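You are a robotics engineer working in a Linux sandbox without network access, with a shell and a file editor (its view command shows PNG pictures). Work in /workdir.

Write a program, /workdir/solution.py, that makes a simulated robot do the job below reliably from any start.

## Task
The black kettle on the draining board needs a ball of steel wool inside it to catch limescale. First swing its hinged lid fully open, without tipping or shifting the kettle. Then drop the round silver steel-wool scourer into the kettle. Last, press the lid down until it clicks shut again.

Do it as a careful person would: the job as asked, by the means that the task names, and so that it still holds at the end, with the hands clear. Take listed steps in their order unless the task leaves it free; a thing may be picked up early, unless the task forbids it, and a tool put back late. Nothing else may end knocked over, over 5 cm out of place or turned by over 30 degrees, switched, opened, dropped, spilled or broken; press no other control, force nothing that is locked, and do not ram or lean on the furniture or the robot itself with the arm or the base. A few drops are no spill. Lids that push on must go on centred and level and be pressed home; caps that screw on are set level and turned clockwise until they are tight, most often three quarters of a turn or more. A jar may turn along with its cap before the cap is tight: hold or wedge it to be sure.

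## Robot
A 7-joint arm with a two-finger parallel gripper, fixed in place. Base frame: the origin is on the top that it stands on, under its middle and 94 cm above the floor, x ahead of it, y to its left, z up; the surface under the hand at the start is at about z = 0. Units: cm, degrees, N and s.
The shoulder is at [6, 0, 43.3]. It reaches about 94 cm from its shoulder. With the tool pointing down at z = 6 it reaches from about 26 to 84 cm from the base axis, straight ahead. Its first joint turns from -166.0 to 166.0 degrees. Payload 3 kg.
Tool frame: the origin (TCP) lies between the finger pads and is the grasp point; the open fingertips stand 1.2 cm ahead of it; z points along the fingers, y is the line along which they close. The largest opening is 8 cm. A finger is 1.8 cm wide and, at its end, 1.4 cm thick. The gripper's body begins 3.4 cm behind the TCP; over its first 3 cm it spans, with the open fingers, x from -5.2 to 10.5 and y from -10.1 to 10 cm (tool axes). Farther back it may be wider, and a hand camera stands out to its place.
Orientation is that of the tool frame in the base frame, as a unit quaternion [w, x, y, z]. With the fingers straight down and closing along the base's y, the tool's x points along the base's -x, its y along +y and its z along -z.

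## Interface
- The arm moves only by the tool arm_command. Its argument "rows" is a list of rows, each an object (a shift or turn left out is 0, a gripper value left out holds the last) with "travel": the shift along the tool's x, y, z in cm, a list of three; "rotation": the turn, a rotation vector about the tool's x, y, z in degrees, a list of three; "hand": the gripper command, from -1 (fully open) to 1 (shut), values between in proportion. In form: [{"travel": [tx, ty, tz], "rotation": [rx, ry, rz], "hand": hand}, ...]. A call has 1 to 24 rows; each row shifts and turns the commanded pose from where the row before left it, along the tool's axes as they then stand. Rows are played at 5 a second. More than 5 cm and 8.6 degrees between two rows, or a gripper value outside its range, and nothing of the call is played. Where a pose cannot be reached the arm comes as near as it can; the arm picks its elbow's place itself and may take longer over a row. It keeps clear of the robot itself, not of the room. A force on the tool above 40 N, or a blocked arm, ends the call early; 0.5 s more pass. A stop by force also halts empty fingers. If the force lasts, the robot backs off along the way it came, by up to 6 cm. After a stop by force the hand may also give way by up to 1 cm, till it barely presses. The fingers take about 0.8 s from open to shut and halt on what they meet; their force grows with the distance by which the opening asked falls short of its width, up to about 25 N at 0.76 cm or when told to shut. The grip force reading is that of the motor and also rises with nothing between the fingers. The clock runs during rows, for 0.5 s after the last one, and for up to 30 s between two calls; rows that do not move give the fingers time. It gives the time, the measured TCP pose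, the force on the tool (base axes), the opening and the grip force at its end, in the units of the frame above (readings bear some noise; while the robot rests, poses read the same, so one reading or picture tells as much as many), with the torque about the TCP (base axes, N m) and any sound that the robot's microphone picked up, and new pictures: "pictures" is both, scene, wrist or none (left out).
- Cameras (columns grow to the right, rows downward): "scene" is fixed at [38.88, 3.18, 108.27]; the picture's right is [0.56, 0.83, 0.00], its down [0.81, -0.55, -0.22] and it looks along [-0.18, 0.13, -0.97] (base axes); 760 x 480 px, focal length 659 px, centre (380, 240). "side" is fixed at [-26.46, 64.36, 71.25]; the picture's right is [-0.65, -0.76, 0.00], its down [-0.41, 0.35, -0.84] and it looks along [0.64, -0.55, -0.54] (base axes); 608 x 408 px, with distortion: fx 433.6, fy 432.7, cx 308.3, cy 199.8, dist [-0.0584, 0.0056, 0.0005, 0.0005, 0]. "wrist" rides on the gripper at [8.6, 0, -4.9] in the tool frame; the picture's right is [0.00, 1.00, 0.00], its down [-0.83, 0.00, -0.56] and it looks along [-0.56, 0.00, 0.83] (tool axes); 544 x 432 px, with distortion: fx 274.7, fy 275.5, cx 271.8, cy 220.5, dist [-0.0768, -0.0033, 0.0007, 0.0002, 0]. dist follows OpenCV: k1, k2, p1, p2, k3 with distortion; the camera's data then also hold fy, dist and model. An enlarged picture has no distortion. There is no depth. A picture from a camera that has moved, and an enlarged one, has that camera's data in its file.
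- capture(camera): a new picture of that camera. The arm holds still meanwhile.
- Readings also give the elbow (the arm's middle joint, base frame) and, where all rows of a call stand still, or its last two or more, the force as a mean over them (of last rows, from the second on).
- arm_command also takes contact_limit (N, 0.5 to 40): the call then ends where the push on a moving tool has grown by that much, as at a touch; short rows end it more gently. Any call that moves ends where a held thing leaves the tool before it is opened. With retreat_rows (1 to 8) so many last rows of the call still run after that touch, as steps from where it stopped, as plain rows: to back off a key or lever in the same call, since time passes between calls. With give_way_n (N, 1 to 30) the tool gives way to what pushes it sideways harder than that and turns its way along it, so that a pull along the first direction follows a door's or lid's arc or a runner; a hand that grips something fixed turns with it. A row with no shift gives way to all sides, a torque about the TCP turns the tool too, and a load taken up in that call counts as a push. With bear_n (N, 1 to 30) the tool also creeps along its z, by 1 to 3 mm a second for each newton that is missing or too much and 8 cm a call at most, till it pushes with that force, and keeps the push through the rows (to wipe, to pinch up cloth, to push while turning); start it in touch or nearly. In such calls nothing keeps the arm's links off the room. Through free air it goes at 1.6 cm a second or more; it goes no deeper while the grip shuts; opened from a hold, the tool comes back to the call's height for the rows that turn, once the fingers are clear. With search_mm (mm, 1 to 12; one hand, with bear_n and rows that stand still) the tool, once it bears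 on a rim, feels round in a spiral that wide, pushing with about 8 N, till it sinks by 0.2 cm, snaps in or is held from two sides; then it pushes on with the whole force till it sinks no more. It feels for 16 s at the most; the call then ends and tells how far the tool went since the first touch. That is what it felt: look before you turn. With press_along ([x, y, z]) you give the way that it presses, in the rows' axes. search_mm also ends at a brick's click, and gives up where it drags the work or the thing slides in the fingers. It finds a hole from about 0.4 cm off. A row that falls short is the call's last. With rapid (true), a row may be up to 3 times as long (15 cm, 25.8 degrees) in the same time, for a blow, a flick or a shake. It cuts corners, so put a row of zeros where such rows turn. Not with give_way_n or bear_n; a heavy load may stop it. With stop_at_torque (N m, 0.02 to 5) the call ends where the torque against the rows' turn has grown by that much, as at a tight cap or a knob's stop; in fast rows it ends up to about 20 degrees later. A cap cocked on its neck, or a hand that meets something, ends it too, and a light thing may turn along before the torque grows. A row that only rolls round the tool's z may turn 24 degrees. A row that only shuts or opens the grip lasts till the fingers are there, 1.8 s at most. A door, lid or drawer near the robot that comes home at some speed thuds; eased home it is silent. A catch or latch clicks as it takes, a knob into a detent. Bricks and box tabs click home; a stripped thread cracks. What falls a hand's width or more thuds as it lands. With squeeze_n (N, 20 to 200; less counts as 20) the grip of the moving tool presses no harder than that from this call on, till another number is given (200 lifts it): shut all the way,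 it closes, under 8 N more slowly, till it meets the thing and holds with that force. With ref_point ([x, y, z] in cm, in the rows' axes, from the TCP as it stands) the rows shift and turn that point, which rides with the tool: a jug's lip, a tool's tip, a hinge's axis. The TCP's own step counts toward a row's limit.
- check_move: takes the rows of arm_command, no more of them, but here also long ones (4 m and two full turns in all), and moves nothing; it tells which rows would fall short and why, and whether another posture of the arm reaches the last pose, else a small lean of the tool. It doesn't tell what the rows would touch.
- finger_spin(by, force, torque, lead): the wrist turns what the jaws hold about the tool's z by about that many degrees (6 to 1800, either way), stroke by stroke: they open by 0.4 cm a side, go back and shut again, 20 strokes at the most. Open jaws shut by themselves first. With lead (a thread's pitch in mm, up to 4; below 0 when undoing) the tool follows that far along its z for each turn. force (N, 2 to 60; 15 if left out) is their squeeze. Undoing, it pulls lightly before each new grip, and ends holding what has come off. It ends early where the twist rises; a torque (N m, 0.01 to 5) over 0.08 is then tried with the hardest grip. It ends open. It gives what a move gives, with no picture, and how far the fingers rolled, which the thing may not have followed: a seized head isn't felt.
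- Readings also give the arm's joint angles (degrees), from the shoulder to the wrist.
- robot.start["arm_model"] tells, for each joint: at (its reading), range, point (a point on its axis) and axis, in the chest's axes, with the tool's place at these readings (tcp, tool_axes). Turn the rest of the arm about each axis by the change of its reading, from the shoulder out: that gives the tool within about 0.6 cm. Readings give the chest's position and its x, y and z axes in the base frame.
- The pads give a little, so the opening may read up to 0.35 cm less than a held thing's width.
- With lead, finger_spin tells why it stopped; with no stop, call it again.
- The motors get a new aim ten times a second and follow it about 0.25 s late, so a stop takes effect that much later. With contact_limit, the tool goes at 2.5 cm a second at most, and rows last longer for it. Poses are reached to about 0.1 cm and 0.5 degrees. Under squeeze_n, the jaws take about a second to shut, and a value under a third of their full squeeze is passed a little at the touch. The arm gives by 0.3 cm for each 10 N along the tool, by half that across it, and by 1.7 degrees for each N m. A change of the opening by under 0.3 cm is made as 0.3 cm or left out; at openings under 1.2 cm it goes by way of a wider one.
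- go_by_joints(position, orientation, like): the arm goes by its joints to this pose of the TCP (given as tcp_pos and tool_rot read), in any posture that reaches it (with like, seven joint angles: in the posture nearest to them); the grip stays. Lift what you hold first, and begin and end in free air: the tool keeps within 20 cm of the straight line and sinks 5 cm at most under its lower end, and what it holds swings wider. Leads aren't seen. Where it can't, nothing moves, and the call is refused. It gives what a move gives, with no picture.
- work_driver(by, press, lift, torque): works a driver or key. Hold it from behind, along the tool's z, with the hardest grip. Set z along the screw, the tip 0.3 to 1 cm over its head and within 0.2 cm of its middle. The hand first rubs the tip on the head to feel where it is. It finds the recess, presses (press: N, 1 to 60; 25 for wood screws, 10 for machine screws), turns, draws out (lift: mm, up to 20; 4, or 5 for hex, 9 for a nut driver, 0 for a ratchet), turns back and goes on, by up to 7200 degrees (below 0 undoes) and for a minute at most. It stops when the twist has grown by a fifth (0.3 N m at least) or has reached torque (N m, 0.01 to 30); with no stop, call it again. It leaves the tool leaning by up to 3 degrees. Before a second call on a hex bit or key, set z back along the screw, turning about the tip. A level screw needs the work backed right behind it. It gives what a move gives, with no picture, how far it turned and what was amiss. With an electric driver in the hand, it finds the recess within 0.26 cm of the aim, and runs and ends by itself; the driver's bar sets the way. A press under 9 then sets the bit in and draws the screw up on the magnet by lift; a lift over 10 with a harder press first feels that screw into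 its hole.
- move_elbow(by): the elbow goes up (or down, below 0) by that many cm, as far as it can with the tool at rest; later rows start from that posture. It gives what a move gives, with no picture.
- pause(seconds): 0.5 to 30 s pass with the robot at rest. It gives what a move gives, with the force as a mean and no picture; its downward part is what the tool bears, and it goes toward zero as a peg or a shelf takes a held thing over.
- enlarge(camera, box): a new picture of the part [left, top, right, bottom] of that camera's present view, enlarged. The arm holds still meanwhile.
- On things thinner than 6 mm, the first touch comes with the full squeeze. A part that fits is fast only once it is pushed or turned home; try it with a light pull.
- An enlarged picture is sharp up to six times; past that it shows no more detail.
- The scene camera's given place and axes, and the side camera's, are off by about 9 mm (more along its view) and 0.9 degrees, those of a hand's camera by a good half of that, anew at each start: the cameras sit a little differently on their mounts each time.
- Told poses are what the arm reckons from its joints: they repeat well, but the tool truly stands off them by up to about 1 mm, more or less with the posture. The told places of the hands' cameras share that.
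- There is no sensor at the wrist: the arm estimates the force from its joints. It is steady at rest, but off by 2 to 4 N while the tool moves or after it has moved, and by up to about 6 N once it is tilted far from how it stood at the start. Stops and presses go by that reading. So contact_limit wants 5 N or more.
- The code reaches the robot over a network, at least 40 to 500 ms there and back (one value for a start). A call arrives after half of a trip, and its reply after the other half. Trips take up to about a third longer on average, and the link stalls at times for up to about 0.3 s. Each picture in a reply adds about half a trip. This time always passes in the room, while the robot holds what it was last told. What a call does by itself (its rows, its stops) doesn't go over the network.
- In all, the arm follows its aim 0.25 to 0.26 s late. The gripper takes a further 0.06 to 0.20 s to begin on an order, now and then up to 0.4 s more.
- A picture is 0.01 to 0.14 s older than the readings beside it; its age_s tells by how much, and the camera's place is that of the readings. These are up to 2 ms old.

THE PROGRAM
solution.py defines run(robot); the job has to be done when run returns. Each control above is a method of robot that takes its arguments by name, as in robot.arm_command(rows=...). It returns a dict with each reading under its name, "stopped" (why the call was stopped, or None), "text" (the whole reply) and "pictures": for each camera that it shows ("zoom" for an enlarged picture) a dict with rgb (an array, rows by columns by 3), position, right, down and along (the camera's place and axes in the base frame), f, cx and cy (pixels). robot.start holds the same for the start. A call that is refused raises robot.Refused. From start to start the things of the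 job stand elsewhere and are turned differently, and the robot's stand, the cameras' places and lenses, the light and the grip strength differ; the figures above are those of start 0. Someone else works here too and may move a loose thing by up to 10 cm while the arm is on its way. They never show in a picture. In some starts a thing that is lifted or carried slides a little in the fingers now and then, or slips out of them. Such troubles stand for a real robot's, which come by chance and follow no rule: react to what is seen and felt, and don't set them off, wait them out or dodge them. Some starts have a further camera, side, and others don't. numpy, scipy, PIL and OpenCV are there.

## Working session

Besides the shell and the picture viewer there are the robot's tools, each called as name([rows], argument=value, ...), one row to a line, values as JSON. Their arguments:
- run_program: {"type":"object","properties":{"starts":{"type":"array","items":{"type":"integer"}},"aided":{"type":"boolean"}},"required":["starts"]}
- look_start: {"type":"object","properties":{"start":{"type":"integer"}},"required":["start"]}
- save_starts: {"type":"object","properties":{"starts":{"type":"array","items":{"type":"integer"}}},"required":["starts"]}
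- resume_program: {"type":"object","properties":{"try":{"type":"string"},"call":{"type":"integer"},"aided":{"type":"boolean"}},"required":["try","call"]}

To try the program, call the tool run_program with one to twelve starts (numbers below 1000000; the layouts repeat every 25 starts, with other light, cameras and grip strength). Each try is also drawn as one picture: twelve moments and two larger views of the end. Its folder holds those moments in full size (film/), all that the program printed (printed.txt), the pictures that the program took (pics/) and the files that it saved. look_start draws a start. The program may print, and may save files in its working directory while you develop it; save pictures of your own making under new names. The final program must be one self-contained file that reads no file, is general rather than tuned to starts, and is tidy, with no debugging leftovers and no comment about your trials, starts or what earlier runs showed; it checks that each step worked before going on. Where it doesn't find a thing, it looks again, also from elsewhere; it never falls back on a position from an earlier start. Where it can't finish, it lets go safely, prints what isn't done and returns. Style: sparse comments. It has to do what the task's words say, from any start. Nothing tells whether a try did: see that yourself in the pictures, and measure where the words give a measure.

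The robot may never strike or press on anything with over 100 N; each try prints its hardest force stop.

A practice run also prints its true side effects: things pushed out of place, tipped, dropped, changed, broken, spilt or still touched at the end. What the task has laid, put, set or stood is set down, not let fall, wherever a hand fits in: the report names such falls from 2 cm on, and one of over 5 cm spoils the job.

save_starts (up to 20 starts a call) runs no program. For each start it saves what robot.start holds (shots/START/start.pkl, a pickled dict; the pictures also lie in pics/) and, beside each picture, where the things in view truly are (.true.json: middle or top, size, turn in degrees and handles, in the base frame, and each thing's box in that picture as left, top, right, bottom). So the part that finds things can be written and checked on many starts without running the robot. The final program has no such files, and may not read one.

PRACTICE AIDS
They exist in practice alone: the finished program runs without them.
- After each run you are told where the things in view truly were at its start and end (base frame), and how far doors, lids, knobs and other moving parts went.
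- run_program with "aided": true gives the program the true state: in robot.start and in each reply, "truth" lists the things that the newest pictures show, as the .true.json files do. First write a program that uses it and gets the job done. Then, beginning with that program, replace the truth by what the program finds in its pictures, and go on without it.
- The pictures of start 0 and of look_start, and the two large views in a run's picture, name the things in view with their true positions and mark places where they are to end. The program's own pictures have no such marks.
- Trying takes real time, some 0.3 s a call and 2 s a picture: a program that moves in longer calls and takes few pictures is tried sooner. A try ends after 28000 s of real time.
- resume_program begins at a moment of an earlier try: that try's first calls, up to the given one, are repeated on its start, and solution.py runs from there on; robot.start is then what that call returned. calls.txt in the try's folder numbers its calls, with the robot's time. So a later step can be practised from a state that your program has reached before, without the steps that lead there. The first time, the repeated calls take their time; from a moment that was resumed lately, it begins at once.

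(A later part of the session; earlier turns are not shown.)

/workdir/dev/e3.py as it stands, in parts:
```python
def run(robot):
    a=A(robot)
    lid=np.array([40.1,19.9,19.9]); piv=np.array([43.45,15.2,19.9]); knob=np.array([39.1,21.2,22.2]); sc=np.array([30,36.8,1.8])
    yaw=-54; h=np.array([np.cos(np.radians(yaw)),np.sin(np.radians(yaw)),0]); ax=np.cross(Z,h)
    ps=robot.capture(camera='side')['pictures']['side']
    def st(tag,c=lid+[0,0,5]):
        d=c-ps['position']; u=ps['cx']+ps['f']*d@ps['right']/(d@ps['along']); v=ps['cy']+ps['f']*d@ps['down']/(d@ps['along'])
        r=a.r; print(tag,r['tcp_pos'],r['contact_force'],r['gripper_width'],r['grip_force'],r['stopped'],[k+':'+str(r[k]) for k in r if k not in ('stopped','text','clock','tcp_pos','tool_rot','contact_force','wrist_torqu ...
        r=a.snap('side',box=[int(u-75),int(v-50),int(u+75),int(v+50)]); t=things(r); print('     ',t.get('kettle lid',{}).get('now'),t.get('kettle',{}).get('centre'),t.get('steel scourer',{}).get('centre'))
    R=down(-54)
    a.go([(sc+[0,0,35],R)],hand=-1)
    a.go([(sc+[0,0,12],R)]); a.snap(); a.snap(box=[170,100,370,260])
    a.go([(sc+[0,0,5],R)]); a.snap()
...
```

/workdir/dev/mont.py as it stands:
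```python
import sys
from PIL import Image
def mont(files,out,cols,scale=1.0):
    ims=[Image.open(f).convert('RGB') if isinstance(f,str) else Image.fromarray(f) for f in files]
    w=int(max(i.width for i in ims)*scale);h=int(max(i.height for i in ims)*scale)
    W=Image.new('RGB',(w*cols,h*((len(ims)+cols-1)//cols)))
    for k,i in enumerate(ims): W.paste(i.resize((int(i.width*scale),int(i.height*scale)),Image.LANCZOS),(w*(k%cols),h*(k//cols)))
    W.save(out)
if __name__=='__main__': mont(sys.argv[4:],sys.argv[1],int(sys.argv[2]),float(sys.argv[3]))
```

```bash
cd /workdir; head -36 runs/005_start2/printed.txt | sed -e 's/"joints allow[^"]*"//' | cut -c1-170; cd runs/005_start2/pics; Z=($(ls *zoom*.png)); W=($(ls *wrist*.png)); echo ${#Z[@]} ${#W[@]}; python3 ../../../dev/mont.py /workdir/pics/a.png 4 0.68 ${Z[0]} ${Z[1]} ${Z[2]} ${Z[5]} ${W[1]} ${W[2]} ${W[3]} ${W[4]} ${W[5]} ${W[6]} ${W[7]} ${Z[8]}
```

```text
down [30.03, 36.71, 1.97] [-0.7, -0.5, 0.5] 7.97 0.1 None []
      81.9 [41.7, 17.6, 9.8] [30.0, 36.8, 1.8]
grip [30.02, 36.72, 2.0] [-0.7, -0.3, 0.4] 4.13 33.5 None ['mean force:[-0.65, -0.46, 0.69]', ]
      81.9 [41.7, 17.6, 9.8] [30.0, 36.8, 1.8]
lift [29.99, 36.83, 6.81] [-0.6, -1.0, -1.2] 3.79 37.6 None []
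      81.9 [41.7, 17.6, 9.8] [30.0, 37.0, 6.5]
up [29.96, 36.78, 34.79] [-1.1, -0.3, -1.3] 3.78 37.1 None []
      81.9 [41.7, 17.6, 9.8] [30.0, 37.0, 34.5]
mouth [39.7, 20.61, 22.7] [-1.4, -1.8, 1.3] 3.78 37.7 None []
      81.9 [41.7, 17.6, 9.8] [39.7, 20.7, 22.4]
drop [39.7, 20.6, 22.68] [-1.1, -1.7, 1.6] 7.99 0.0 None ['mean force:[-1.31, -1.82, 1.53]', , 'heard:thud']
      81.9 [41.7, 17.6, 9.8] [40.0, 20.6, 5.8]
up [37.73, 22.97, 35.85] [0.5, -1.3, 0.7] 7.99 0.1 None []
      81.9 [41.7, 17.6, 9.8] [40.0, 20.6, 5.9]
regrip [44.27, 14.07, 27.86] [-2.0, -1.3, 0.6] 2.27 41.9 None ['mean force:[-1.72, -1.1, 0.54]', ]
      81.6 [41.8, 17.6, 9.8] [40.0, 20.6, 6.0]
th 60 [42.52, 16.52, 27.71] [-0.2, -2.2, -0.6] 2.27 42.0 None []
      58.9 [41.8, 17.6, 9.8] [40.0, 20.6, 6.0]
   let go [42.53, 16.57, 27.76] [-1.1, -1.2, -0.7] 5.17 0.1 None ['mean force:[-1.12, -1.14, -0.65]']
      2.9 [41.8, 17.6, 9.8] [40.0, 20.6, 6.0]
above [39.16, 21.2, 28.2] [-0.2, 0.3, -0.3] 0.0 28.3 None []
      2.9 [41.8, 17.6, 9.8] [40.0, 20.6, 6.0]
press 5 [39.14, 21.26, 24.26] [-2.2, -0.6, 0.7] 0.0 28.8 stopped in row 16: the force on the tool changed by as much as was asked; the commanded pose now lies on the row'
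      2.7 [41.8, 17.6, 9.8] [40.0, 20.6, 6.0]
clock: 93.9
tcp_pos: [39.14, 21.26, 24.26]
tool_rot: [-0.001, 0.453, 0.891, 0.002]
contact_force: [-2.2, -0.6, 0.7]
wrist_torque: [0.15, -0.01, 0.05]
gripper_width: 0.0
grip_force: 28.8
joint angles: [0.5, -5.2, 33.4, 157.4, 6.7, 26.9, 81.8]
elbow: [9.99, 4.59, 75.39]
joints allow a turn about the tool's z of: [40.0, -290.0]
chest position: [0.0, 0.0, 43.31]
chest axes: [[1.0, 0.0, 0.0], [0.0, 1.0, 0.0], [0.0, 0.0, 1.0]]
17 8
```

View /workdir/pics/a.png

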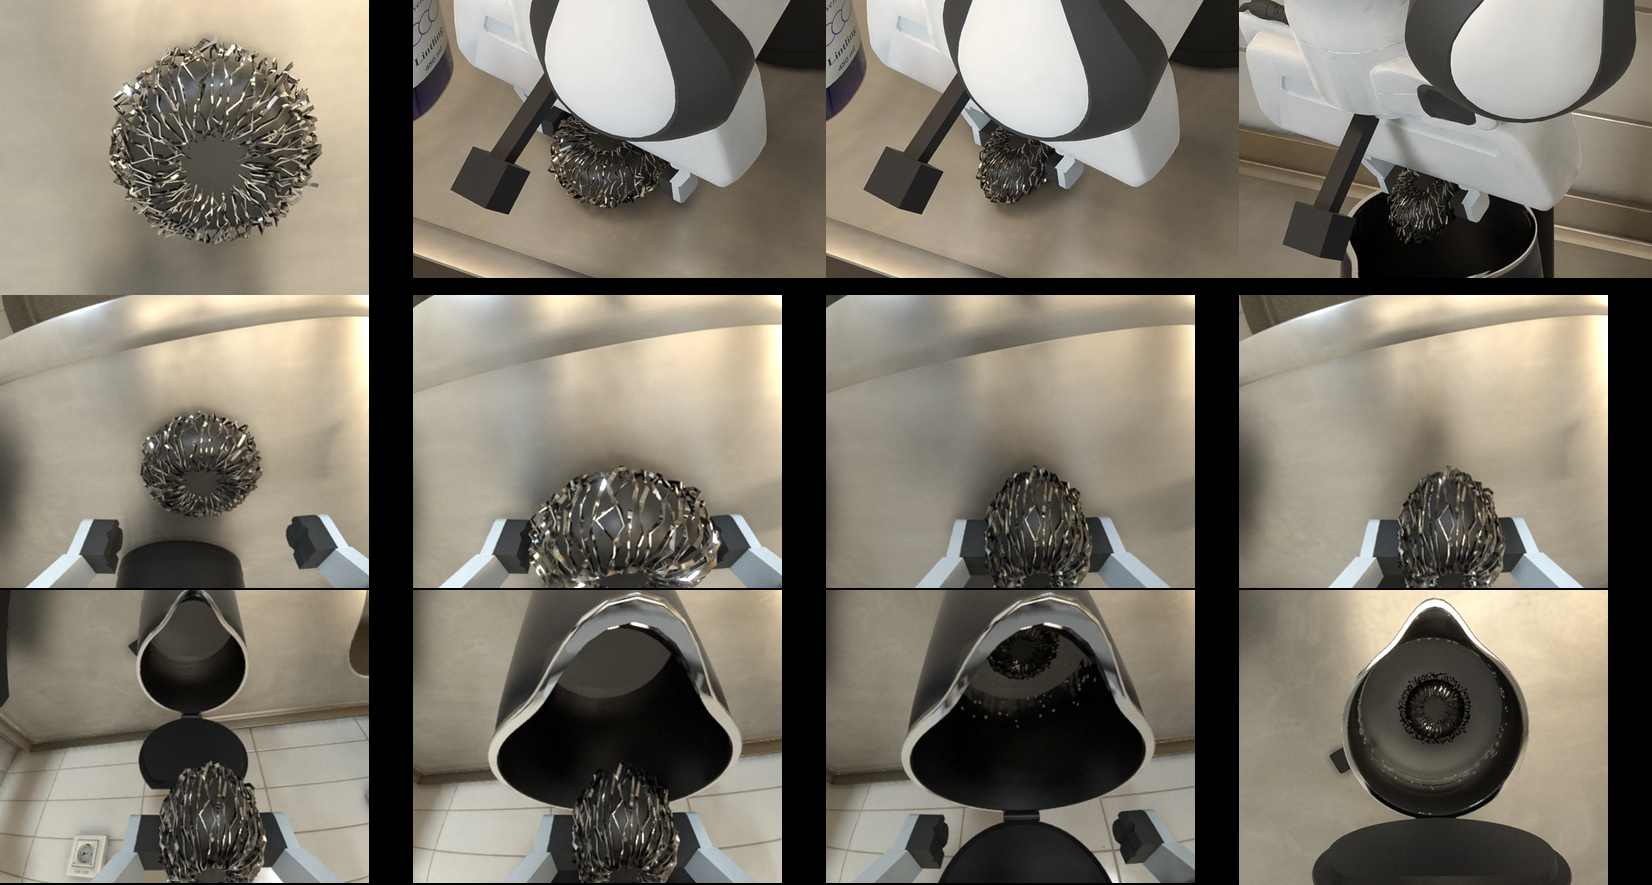

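```bash
cd /workdir; cat > dev/cam.py <<'E'
import numpy as np, cv2, pickle, json, glob
def project(p,P):
    d=np.asarray(P)-p['position']; z=d@p['along']; zz=np.maximum(z,1e-3)
    x=d@p['right']/zz; y=d@p['down']/zz; ok=z>1
    if p.get('dist') is not None:
        k1,k2,p1,p2,k3=p['dist']; r2=x*x+y*y; ok&=r2<2.5; r2=np.minimum(r2,2.5); g=1+k1*r2+k2*r2*r2
        x,y=x*g+2*p1*x*y+p2*(r2+2*x*x), y*g+p1*(r2+2*y*y)+2*p2*x*y
    return np.stack([p['cx']+p['f']*x,p['cy']+p.get('fy',p['f'])*y],-1),ok
def warp(p,P):
    uv,ok=project(p,P); uv[~ok]=-10
    return cv2.remap(p['rgb'],uv[...,0].astype('f4'),uv[...,1].astype('f4'),cv2.INTER_LINEAR)
def load(s): return pickle.load(open(f'/workdir/shots/{s}/start.pkl','rb'))
def truth(s):
    th={}
    for f in glob.glob(f'/workdir/shots/{s}/pics/*.true.json'):
        for t in json.load(open(f))['things']: th[t['name']]=t
    return th
E
cat > dev/room.py <<'E'
import sys; sys.path.insert(0,'/workdir/dev')
from cam import *; from mont import mont
ims=[]
for s,cam,az in [(0,'scene',-45),(9,'scene',-45),(9,'wrist',-45),(22,'scene',-90),(17,'scene',0),(6,'scene',45)]:
    p=load(s)['pictures'][cam]; n=np.array([np.cos(np.radians(az)),np.sin(np.radians(az)),0]); a=np.cross([0,0,1],n)
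    U,V=np.meshgrid(np.arange(90,-80,-.22),np.arange(60,-30,-.22))
    im=warp(p,U[...,None]*a+V[...,None]*n).copy()
    for u in range(-70,90,10):
        x=int((90-u)/.22); cv2.line(im,(x,0),(x,8),(255,0,0)); cv2.putText(im,str(u),(x-10,20),0,.35,(255,0,0))
        for v in range(-20,60,10): cv2.circle(im,(x,int((60-v)/.22)),1,(255,0,0),-1)
    for v in range(-20,60,10): cv2.putText(im,str(v),(0,int((60-v)/.22)+4),0,.35,(255,0,0))
    ims.append(im)
mont(ims,'/workdir/pics/a.png',2)
E
python3 dev/room.py
```

```text
(no output)
```

View /workdir/pics/a.png

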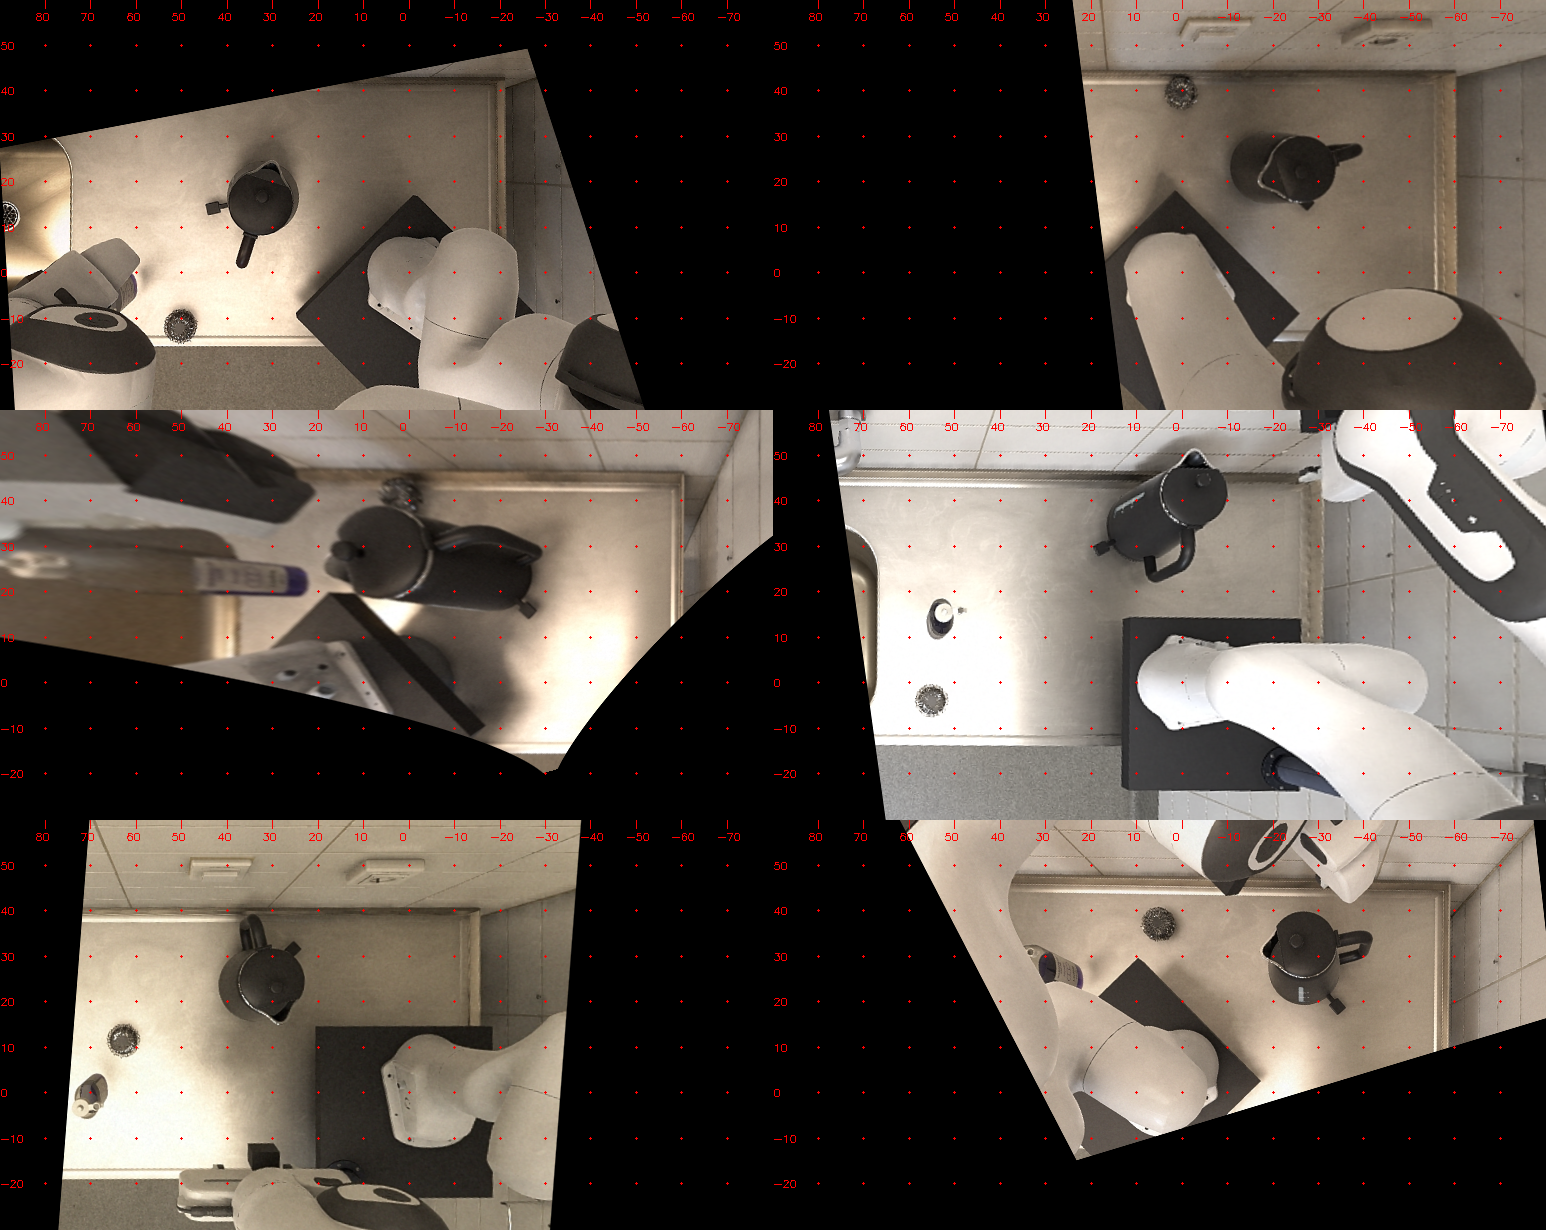

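```bash
mkdir -p /workdir/src; cd /workdir; cat > src/a_geom.py <<'E'
"""Open the kettle's lid, drop the scourer in and press the lid shut.

Lengths are in cm and angles in degrees, in the robot's base frame.
"""
import itertools

import cv2
import numpy as np
from scipy.spatial.transform import Rotation

UP = np.array([0.0, 0.0, 1.0])


class Failure(Exception):
    pass


def unit(v):
    return v / np.maximum(np.linalg.norm(v, axis=-1, keepdims=True), 1e-9)


def heading(angle):
    a = np.radians(angle)
    return np.stack([np.cos(a), np.sin(a), 0 * a], -1)


def bearing(v):
    return np.degrees(np.arctan2(v[..., 1], v[..., 0]))


def wrap(angle):
    return (angle + 180) % 360 - 180


def turn(vector):
    """Rotation matrices of rotation vectors."""
    vector = np.array(vector, float)
    matrices = Rotation.from_rotvec(vector.reshape(-1, 3), degrees=True).as_matrix()
    return matrices.reshape(vector.shape[:-1] + (3, 3))


def turn_of(matrix):
    vectors = Rotation.from_matrix(matrix.reshape(-1, 3, 3)).as_rotvec(degrees=True)
    return vectors.reshape(matrix.shape[:-2] + (3,))


def tool_axes(yaw, lean=(0, 0, 0)):
    """Fingers down, the camera looking towards `yaw`, then leant by a level rotation vector."""
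    return turn(lean) @ turn(np.multiply.outer(yaw, UP)) @ np.diag([-1.0, 1.0, -1.0])


def yaw_and_lean(axes):
    back = -axes[:, 2]
    lean = unit(np.cross(UP, back)) * np.degrees(np.arccos(np.clip(back[2], -1, 1)))
    return bearing(-(turn(-lean) @ axes)[:, 0]), lean


def pose_of(reading):
    axes = Rotation.from_quat(np.roll(reading["tool_rot"], -1)).as_matrix()
    return np.array(reading["tcp_pos"], float), axes


def balls(start, end, radius, count):
    return np.c_[np.linspace(start, end, count), np.full(count, radius)]

E
cat > src/b_arm.py <<'E'

# ---------------------------------------------------------------- the arm's shape and reach

CAMERA_AT = np.array([8.6, 0.0, -4.9])
CAMERA_ALONG = unit(np.array([-0.56, 0.0, 0.83]))
HAND = np.vstack(
    [balls([x, -9.1, z], [x, 9.1, z], 1.2, 10) for x in (-2.1, 2.1) for z in (-4.6, -6.9, -9.2)]
    + [balls([3, 0, -10], [8, 0, -7], 1.1, 4), balls([9.4, -0.5, -6.1], [9.4, 0.5, -6.1], 2.2, 2),
       balls([0, -5.5, -12.5], [0, 5.5, -12.5], 3.3, 2), balls([0, 0, -12], [0, 0, -25], 5.0, 5)])


def finger_balls(opening):
    shape = [(0.7, 0.4), (0.8, -0.7), (1.4, -1.8), (1.7, -2.9)]
    return np.array([[0, s * (opening / 2 + y), z, 1.0] for s in (-1, 1) for y, z in shape])


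class Kinematics:
    def __init__(self, start):
        model, origin = start["arm_model"], np.array(start["chest position"], float)
        self.zero = np.array(model["at"], float)
        self.low, self.high = np.array(model["range"], float).T
        self.points = np.array(model["point"]) + origin
        self.axes = unit(np.array(model["axis"], float))
        self.tcp, self.tool = pose_of(start)
        self.shoulder = self.points[0]

    def forward(self, joints):
        """Tool pose and each joint's point and axis, for an array of postures."""
        steps = turn((joints - self.zero)[:, :, None] * self.axes)
        rot, shift = np.tile(np.eye(3), (len(joints), 1, 1)), np.zeros((len(joints), 3))
        points, axes = [], []
        for k in range(7):
            points.append(rot @ self.points[k] + shift)
            axes.append(rot @ self.axes[k])
            rot = rot @ steps[:, k]
            shift = points[-1] - rot @ self.points[k]
        return rot @ self.tcp + shift, rot @ self.tool, np.stack(points, 1), np.stack(axes, 1)

    def solve(self, joints, position, tool, rounds=3):
        """Nearest postures that reach the poses."""
        for _ in range(rounds):
            at, rot, points, axes = self.forward(joints)
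            error = np.c_[(position - at) / 30, np.radians(turn_of(tool @ rot.transpose(0, 2, 1)))]
            jac = np.concatenate([np.cross(axes, at[:, None] - points) / 30, axes], 2)
            gram = jac.transpose(0, 2, 1) @ jac + 1e-3 * np.eye(6)
            step = np.degrees(jac @ np.linalg.solve(gram, error[:, :, None]))[:, :, 0]
            joints = joints + np.clip(step, -25, 25)
        return joints

    def body(self, joints, opening):
        """Balls (x, y, z, radius) that cover the fingers, the hand and the arm, in that order."""
        at, rot, points, axes = self.forward(joints)
        own = np.vstack([finger_balls(opening), HAND])
        elbow, wrist, along, across = points[:, 3], points[:, 4], axes[:, 4], axes[:, 5]
        links = [(wrist, 5.5), (wrist + 4 * across * SIDE, 5.2), (wrist + 8 * across * SIDE, 5.0),
                 (wrist + 8 * across * SIDE - 7 * along, 4.0), (wrist + 7 * across * SIDE - 14 * along, 4.0),
                 (wrist + 3 * across * SIDE - 21 * along, 5.5), (wrist - 27 * along, 6.0),
                 (wrist - 34 * along, 6.0), (elbow + 5 * axes[:, 3], 6.5), (elbow - 5 * axes[:, 3], 6.5),
                 (points[:, 2] - 4 * axes[:, 2], 6.5), (points[:, 2] - 13 * axes[:, 2], 6.5),
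                 (points[:, 2] - 22 * axes[:, 2], 6.5),
                 (points[:, 1] + 6 * axes[:, 1], 7.0), (points[:, 1] - 6 * axes[:, 1], 7.0)]
        centres = np.concatenate([at[:, None] + own[:, :3] @ rot.transpose(0, 2, 1),
                                  np.stack([c for c, _ in links], 1)], 1)
        return centres, np.r_[own[:, 3], [r for _, r in links]]

SIDE = 1
E
cat > dev/ov.py <<'E'
import sys; sys.path.insert(0,'/workdir/dev')
from cam import *; from mont import mont
exec(open('/workdir/src/a_geom.py').read()+open('/workdir/src/b_arm.py').read())
def draw(p,c,r,k=1):
    im=cv2.resize(p['rgb'],None,fx=k,fy=k); uv,ok=project(p,c); z=(c-p['position'])@p['along']
    for u,rr,zz in zip(uv[ok],r[ok],z[ok]): cv2.circle(im,(int(u[0]*k),int(u[1]*k)),int(k*rr*p['f']/zz),(255,0,0),1)
    return im
ims=[]
for s,cam in [(13,'side'),(19,'side'),(23,'scene'),(22,'scene')]:
    d=load(s); K=Kinematics(d); c,r=K.body(np.array([d['joint angles']]),8); p=d['pictures'][cam]
    im=draw(p,c[0],r)
    for z in (7,10):
        uv,_=project(p,np.array([[-18,-12,z],[16,-12,z],[16,22,z],[-18,22,z]])); cv2.polylines(im,[uv.astype(np.int32)],True,(0,255,0))
    uv,_=project(p,np.array([[-13,17,10],[-13,17,80]])); cv2.polylines(im,[uv.astype(np.int32)],True,(0,255,0))
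    ims.append(im)
d=load(2); K=Kinematics(d)
sh=pickle.load(open('/workdir/runs/004_start2/shots.pkl','rb'))
x=[s for s in sh if s['cam']=='side'][1]; c,r=K.body(np.array([x['q']]),5.2); print(K.forward(np.array([x['q']]))[0],x['tcp']); ims.append(draw(x['pic'],c[0],r))
sh=pickle.load(open('/workdir/runs/005_start2/shots.pkl','rb'))
x=[s for s in sh if s['cam']=='side'][4]; c,r=K.body(np.array([x['q']]),3.8); print(K.forward(np.array([x['q']]))[0],x['tcp']); ims.append(draw(x['pic'],c[0],r))
mont(ims,'/workdir/pics/a.png',2)
# least-norm prediction against the logged postures
for run in ('003','004','005'):
    sh=pickle.load(open(f'/workdir/runs/{run}_start2/shots.pkl','rb')); prev=None
    for x in sh:
        if prev is not None and np.linalg.norm(np.subtract(x['tcp'],prev['tcp']))>6:
            p0,R0=pose_of(dict(tcp_pos=prev['tcp'],tool_rot=prev['rot'])); p1,R1=pose_of(dict(tcp_pos=x['tcp'],tool_rot=x['rot']))
            q=np.array([prev['q']]); rv=turn_of(R0.T@R1)
            for t in np.linspace(0,1,20): q=K.solve(q,(p0+(p1-p0)*t)[None],(R0@turn(rv*t))[None],2)
            print(run,q[0].round(0),np.round(x['q']))
        prev=x
E
python3 dev/ov.py
```

```text
[[39.01818321 21.23934543 22.44598658]] [39.01, 21.29, 22.5]
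[[39.74296355 20.6403038  22.70363549]] [39.7, 20.61, 22.7]
003 [ 39. -24.  -6. 160.  -3.  44.  36.] [ 38. -24.  -5. 160.  -3.  44.  36.]
003 [ 21. -20.  32. 156. -14.  44. 105.] [ 20. -20.  32. 156. -14.  44. 105.]
003 [ 21. -21.   6. 158.  26.  39.  98.] [ 21. -21.   7. 158.  26.  39.  98.]
004 [ 29.  -1.   4. 158.  -0.  23.  87.] [ 28.  -1.   4. 158.  -0.  23.  87.]
004 [ 21. -12. -11. 143.  19.  59.  53.] [ 20. -12. -10. 144.  19.  59.  53.]
004 [ 26. -24.  11. 151.   6.  53.  87.] [ 25. -24.  12. 151.   6.  53.  87.]
004 [ 25. -19.  -7. 146.  25.  63.  59.] [ 25. -18.  -7. 146.  25.  63.  59.]
005 [ 52.  33.   2. 142. -13.   4. 121.] [ 56.  33.   0. 143.  -1.   4. 112.]
005 [ 71. -12. -14. 146.  -4.  46. 114.] [ 69. -12. -12. 146.  -4.  46. 114.]
005 [ 57. -20. -14. 150. -30.  56. 117.] [ 58. -20. -15. 150. -30.  56. 117.]
005 [ 53.  -0. -19. 155. -41.  31. 125.] [-49.  -5.  85. 156. -32.  28. 118.]
005 [ -5. -30.  49. 153.   3.  49.  92.] [ -5. -30.  49. 152.   2.  49.  92.]
005 [ -2.  -5.  17. 148.  28.  47.  47.] [ -2.  -5.  16. 148.  28.  47.  47.]
005 [  4. -20.  30. 155.  14.  43.  77.] [  4. -20.  30. 155.  14.  43.  77.]
```

View /workdir/pics/a.png

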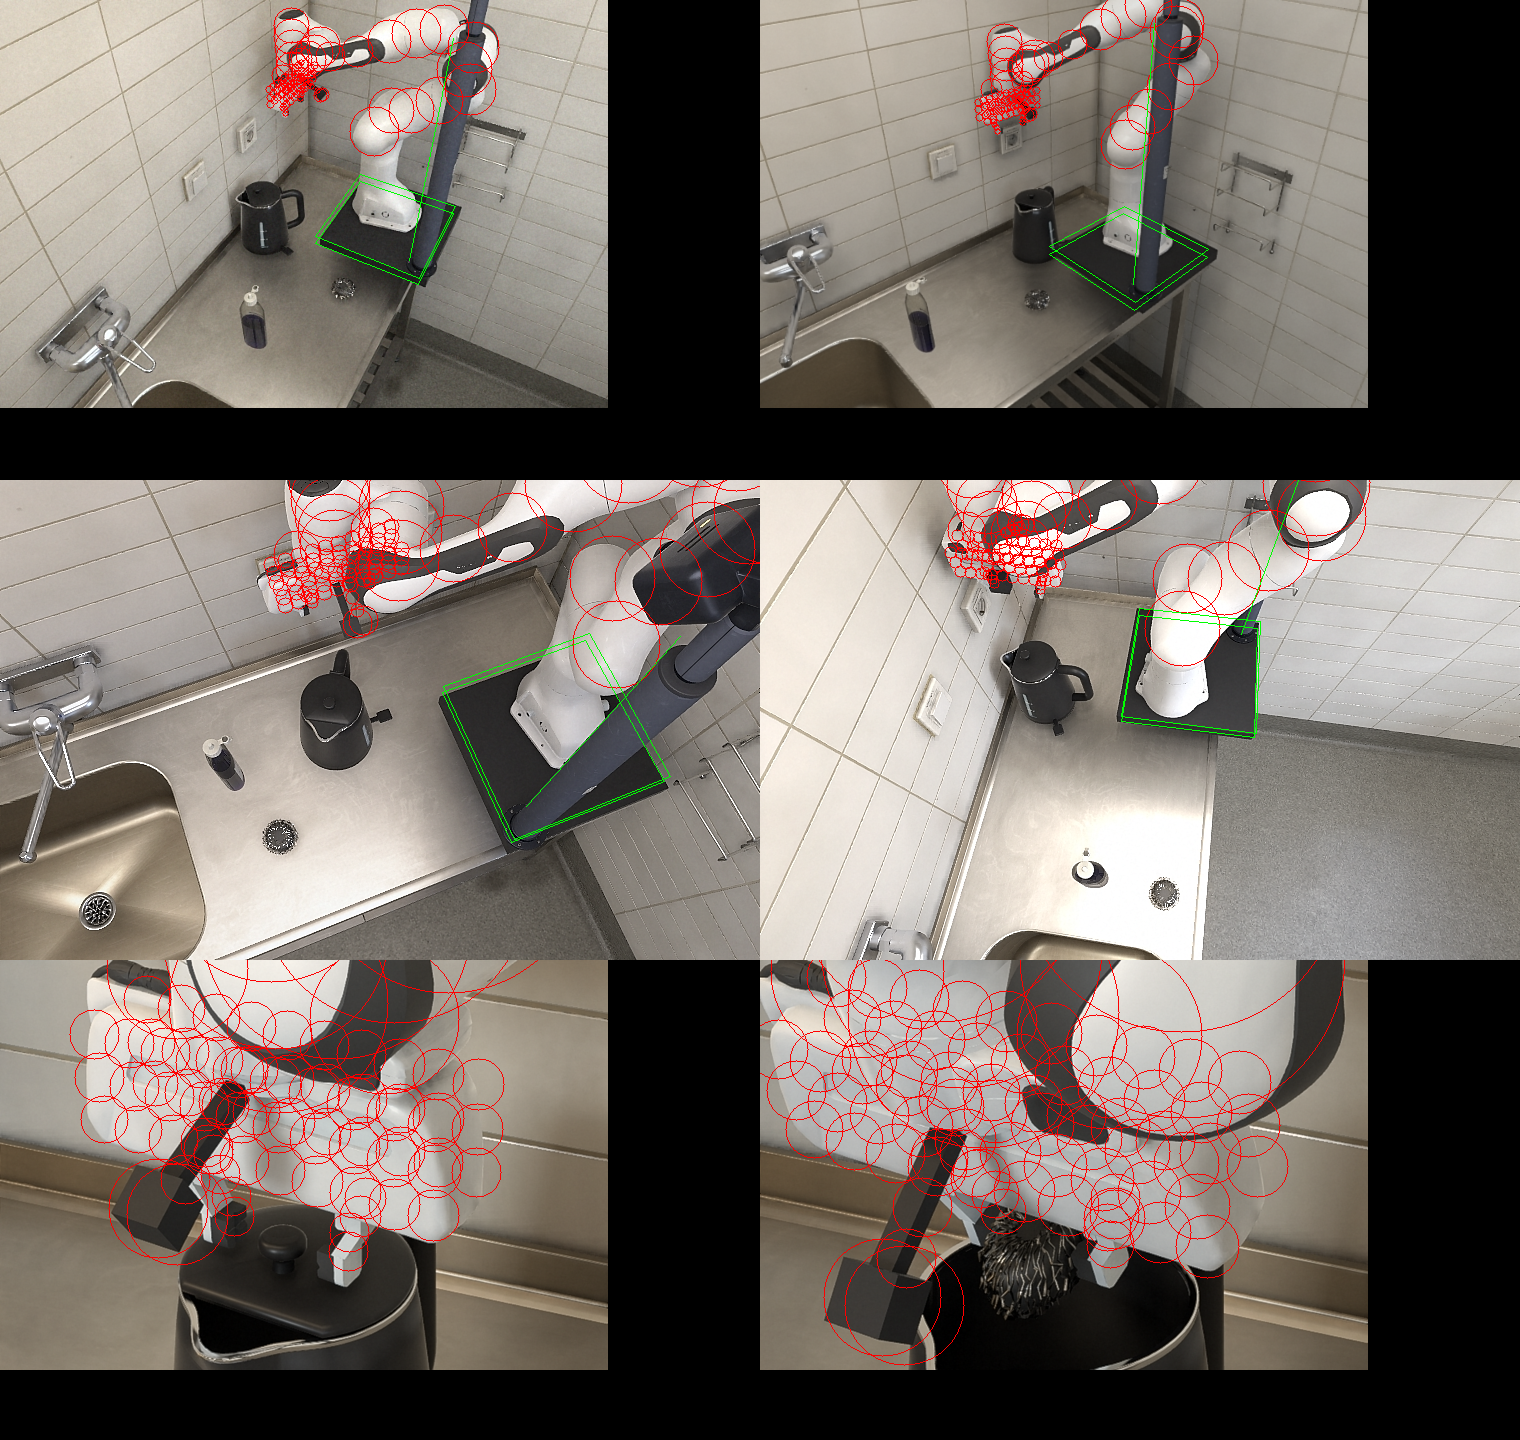

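```bash
cd /workdir; sed -i -e 's/ \* SIDE//g' -e '/^SIDE = 1/d' src/b_arm.py; cat > src/c_view.py <<'E'

# ---------------------------------------------------------------- pictures

class View:
    """A picture without distortion, with its camera and a mask of what the robot doesn't hide."""

    def __init__(self, picture, robot_balls=None, on_hand=False):
        self.on_hand = on_hand
        self.position = np.array(picture["position"], float)
        u, _, vt = np.linalg.svd(np.array([picture[k] for k in ("right", "down", "along")], float))
        self.axes = u @ vt
        self.f = picture["f"]
        self.lens = np.array([[self.f, 0, picture["cx"]], [0, picture.get("fy", self.f), picture["cy"]], [0, 0, 1]])
        self.rgb = np.ascontiguousarray(picture["rgb"], np.uint8)
        self.mask = np.ones(self.rgb.shape[:2], np.float32)
        if picture.get("dist") is not None:
            self.rgb = cv2.undistort(self.rgb, self.lens, np.array(picture["dist"], float))
            self.mask = cv2.undistort(self.mask, self.lens, np.array(picture["dist"], float))
        self.mask[[0, 1, -2, -1]] = self.mask[:, [0, 1, -2, -1]] = 0
        self.grey = cv2.cvtColor(self.rgb, cv2.COLOR_RGB2GRAY)
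        self.log = np.log(self.grey.astype(np.float32) + 12)
        if robot_balls is not None:
            self.hide(*robot_balls)

    def project(self, points):
        local = (points - self.position) @ self.axes.T
        pixels = (local / np.maximum(local[..., 2:], 1e-3)) @ self.lens.T
        return np.where(local[..., 2:] > 1, np.clip(pixels[..., :2], -1e4, 1e4), -1e4)

    def rays(self, pixels):
        return unit(np.c_[pixels, np.ones(len(pixels))] @ np.linalg.inv(self.lens).T @ self.axes)

    def hide(self, centres, radii):
        depths = (centres - self.position) @ self.axes[2]
        for pixel, radius, depth in zip(self.project(centres), radii, depths):
            if depth > radius + 2:
                cv2.circle(self.mask, tuple(int(v) for v in pixel), int(1.25 * self.f * radius / depth + 3), 0, -1)

    def warp(self, image, origin, step_u, step_v, size):
        """The image on the grid origin + u * step_u + v * step_v."""
        plane = self.lens @ self.axes @ np.c_[step_u, step_v, origin - self.position]
        out = cv2.warpPerspective(image, plane, size, flags=cv2.INTER_LINEAR | cv2.WARP_INVERSE_MAP)
        depth = plane[2, 0] * np.arange(size[0]) + plane[2, 1] * np.arange(size[1])[:, None] + plane[2, 2]
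        out[depth < 3] = 0
        return out


def sample(image, pixels):
    flat = pixels.reshape(-1, 2).astype(np.float32)
    padded = np.resize(flat, (-(-len(flat) // 1024), 1024, 2))
    values = cv2.remap(image, padded, None, cv2.INTER_LINEAR)
    return values.ravel()[:len(flat)].reshape(pixels.shape[:-1])


def blur(image, sigma):
    return cv2.GaussianBlur(image, (0, 0), sigma)

E
cat > src/d_wall.py <<'E'

# ---------------------------------------------------------------- walls

def room_yaw(views):
    """The direction, modulo 90 degrees, that most level lines in the pictures take."""
    angles, weights = [], []
    for view in views:
        lines = cv2.createLineSegmentDetector().detect(view.grey)[0]
        if lines is None:
            continue
        a, b = lines[:, 0, :2], lines[:, 0, 2:]
        normals = unit(np.cross(view.rays(a), view.rays(b)))
        length = np.linalg.norm(a - b, axis=1)
        good = (length > 25) & (abs(normals[:, 2]) > 0.08) & (sample(view.mask, (a + b) / 2) > 0.5)
        angles += list(bearing(normals[good]))
        weights += list((length * np.linalg.norm(normals[:, :2], axis=1))[good])
    trials = np.arange(0, 90, 0.25)
    off = (np.array(angles) - trials[:, None] + 45) % 90 - 45
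    return trials[np.argmax(np.exp(-(off / 1.5) ** 2) @ np.array(weights))]


def wall_agreement(views, joints, normal, distance):
    """How well the dark lines of the views coincide on an upright plane."""
    along, cell = np.cross(UP, normal), 0.5
    grid = (normal * distance - 90 * along + 4 * UP, cell * along, cell * UP, (360, 130))
    seen = []
    for view, image in zip(views, joints):
        if view.position @ normal < distance - 5:
            mask = view.warp(view.mask, *grid) > 0.99
            if mask.sum() > 1000:
                lines = blur(view.warp(image, *grid), 1.0)
                seen.append(((lines - blur(lines, 5))[::2, ::2] * mask[::2, ::2], mask[::2, ::2]))
    total = 0.0
    for (a, in_a), (b, in_b) in itertools.combinations(seen, 2):
        both = in_a & in_b
        if both.sum() > 200:
            a, b = a[both], b[both]
            total += a @ b / np.sqrt((a @ a) * (b @ b) + 1e-6) * np.sqrt(both.sum())
    return total


def dark_lines(view):
    ridge = cv2.morphologyEx(blur(view.log, 0.8), cv2.MORPH_BLACKHAT, np.ones((9, 9), np.uint8))
    return np.clip(ridge - 0.02, 0, 0.08) * (view.mask > 0.99)
E
cat > dev/lib.py <<'E'
import sys,glob; sys.path.insert(0,'/workdir/dev')
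from cam import load,truth,pickle; from mont import mont
for f in sorted(glob.glob('/workdir/src/[a-x]_*.py')): exec(compile(open(f).read(),f,'exec'))
STARTS=[s for s in range(25) if s!=12]
WALL={**{s:(-45,45) for s in (0,2,3,4,5,7,11,14,18,10,15,24,9)},6:(45,45),**{s:(0,45) for s in (1,8,13,16,19)},**{s:(0,40) for s in (17,20,23)},21:(-90,45),22:(-90,45)}
def start_views(s,cams=('scene','wrist','side')):
    d=load(s); K=Kinematics(d); c,r=K.body(np.array([d['joint angles']]),8)
    return [View(d['pictures'][k],(c[0],r) if k!='wrist' else (c[0][:8],r[:8]),k=='wrist') for k in cams]
E
cat > dev/t_wall.py <<'E'
from lib import *
import time
for s in STARTS:
    out=[]
    for cams in (('scene','wrist'),('scene','wrist','side')):
        V=start_views(s,cams); t=time.time(); y=room_yaw(V); J=[dark_lines(v) for v in V]; D=np.arange(25,100,1.0); res=[]
        for k in range(4):
            sc=np.array([wall_agreement(V,J,heading(y+90*k),d) for d in D]); i=sc.argmax(); far=abs(D-D[i])>4
            res.append((round(float(sc[i])),float(wrap(y+90*k)),float(D[i]),round(float(sc[far].max()))))
        out.append(sorted(res)[::-1][:2])
    print(s,WALL[s],out,round(time.time()-t,1))
E
cd dev; python3 t_wall.py
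```

```text
0 (-45, 45) [[(4, 44.75, 66.0, 3), (2, -45.25, 33.0, 0)], [(20, -45.0, 44.0, 8), (8, 45.0, 53.0, 6)]] 0.5
1 (0, 45) [[(12, 0.0, 50.0, 8), (0, 90.0, 25.0, 0)], [(45, 0.0, 44.0, 21), (6, -90.0, 25.0, 0)]] 0.5
2 (-45, 45) [[(10, -43.75, 45.0, 8), (0, 136.25, 25.0, 0)], [(28, -44.0, 52.0, 20), (7, 46.0, 46.0, 6)]] 0.5
3 (-45, 45) [[(8, -45.25, 46.0, 1), (7, 44.75, 63.0, 4)], [(21, -45.25, 46.0, 13), (7, 44.75, 63.0, 4)]] 0.5
4 (-45, 45) [[(11, -45.5, 64.0, 6), (5, 44.5, 54.0, 3)], [(14, -45.25, 34.0, 8), (3, 134.75, 29.0, 2)]] 0.5
5 (-45, 45) [[(8, -44.75, 46.0, 2), (0, 135.25, 25.0, 0)], [(17, -45.0, 45.0, 8), (13, -135.0, 26.0, 6)]] 0.5
6 (45, 45) [[(20, -45.25, 63.0, 10), (11, 44.75, 42.0, 7)], [(42, -45.5, 63.0, 27), (22, 44.5, 46.0, 13)]] 0.6
7 (-45, 45) [[(17, -44.5, 47.0, 4), (3, 45.5, 69.0, 3)], [(30, -45.0, 46.0, 10), (11, 45.0, 52.0, 3)]] 0.6
8 (0, 45) [[(23, 0.25, 45.0, 8), (8, 90.25, 55.0, 3)], [(74, 0.25, 45.0, 20), (8, 90.25, 55.0, 3)]] 0.5
9 (-45, 45) [[(17, -45.25, 89.0, 9), (10, -135.25, 67.0, 2)], [(23, -45.0, 45.0, 17), (13, -135.0, 67.0, 3)]] 0.5
10 (-45, 45) [[(14, -44.75, 89.0, 12), (9, 45.25, 38.0, 8)], [(16, -45.0, 58.0, 15), (10, -135.0, 50.0, 8)]] 0.7
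11 (-45, 45) [[(9, -45.5, 46.0, 5), (1, 44.5, 49.0, 1)], [(14, -45.5, 45.0, 7), (11, 134.5, 30.0, 3)]] 0.5
13 (0, 45) [[(9, 0.25, 45.0, 6), (6, 90.25, 39.0, 2)], [(38, 0.25, 45.0, 13), (15, -89.75, 25.0, 9)]] 0.5
14 (-45, 45) [[(15, -45.5, 44.0, 10), (5, 44.5, 55.0, 3)], [(21, -45.25, 45.0, 18), (15, 134.75, 34.0, 2)]] 0.6
15 (-45, 45) [[(5, 44.75, 64.0, 2), (5, -45.25, 80.0, 3)], [(22, -45.25, 45.0, 8), (5, 44.75, 64.0, 2)]] 0.6
16 (0, 45) [[(18, -0.5, 42.0, 0), (10, 89.5, 52.0, 8)], [(22, -0.25, 45.0, 10), (10, 89.75, 52.0, 9)]] 0.5
17 (0, 40) [[(18, 0.0, 41.0, 14), (8, 90.0, 61.0, 4)], [(29, 0.25, 40.0, 25), (12, -179.75, 34.0, 7)]] 0.6
18 (-45, 45) [[(11, -45.0, 54.0, 11), (4, 45.0, 68.0, 4)], [(31, -45.25, 65.0, 13), (4, 134.75, 25.0, 3)]] 0.6
19 (0, 45) [[(7, 0.5, 33.0, 5), (0, 90.5, 25.0, 0)], [(10, 0.25, 43.0, 8), (7, -89.75, 27.0, 0)]] 0.5
20 (0, 40) [[(6, 0.0, 57.0, 4), (3, 90.0, 63.0, 3)], [(24, 0.0, 37.0, 6), (3, 90.0, 63.0, 3)]] 0.5
21 (-90, 45) [[(5, -90.75, 50.0, 4), (4, -0.75, 35.0, 3)], [(11, 89.5, 53.0, 3), (9, -90.5, 39.0, 6)]] 0.6
22 (-90, 45) [[(9, -90.75, 46.0, 5), (4, -0.75, 71.0, 3)], [(29, -90.5, 44.0, 17), (18, 89.5, 52.0, 4)]] 0.6
23 (0, 40) [[(20, 0.0, 39.0, 16), (7, 90.0, 72.0, 7)], [(21, 0.0, 32.0, 19), (7, 90.0, 72.0, 7)]] 0.6
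24 (-45, 45) [[(13, 44.5, 25.0, 10), (8, -45.5, 41.0, 6)], [(17, -45.25, 46.0, 10), (16, 44.75, 47.0, 15)]] 0.6
```

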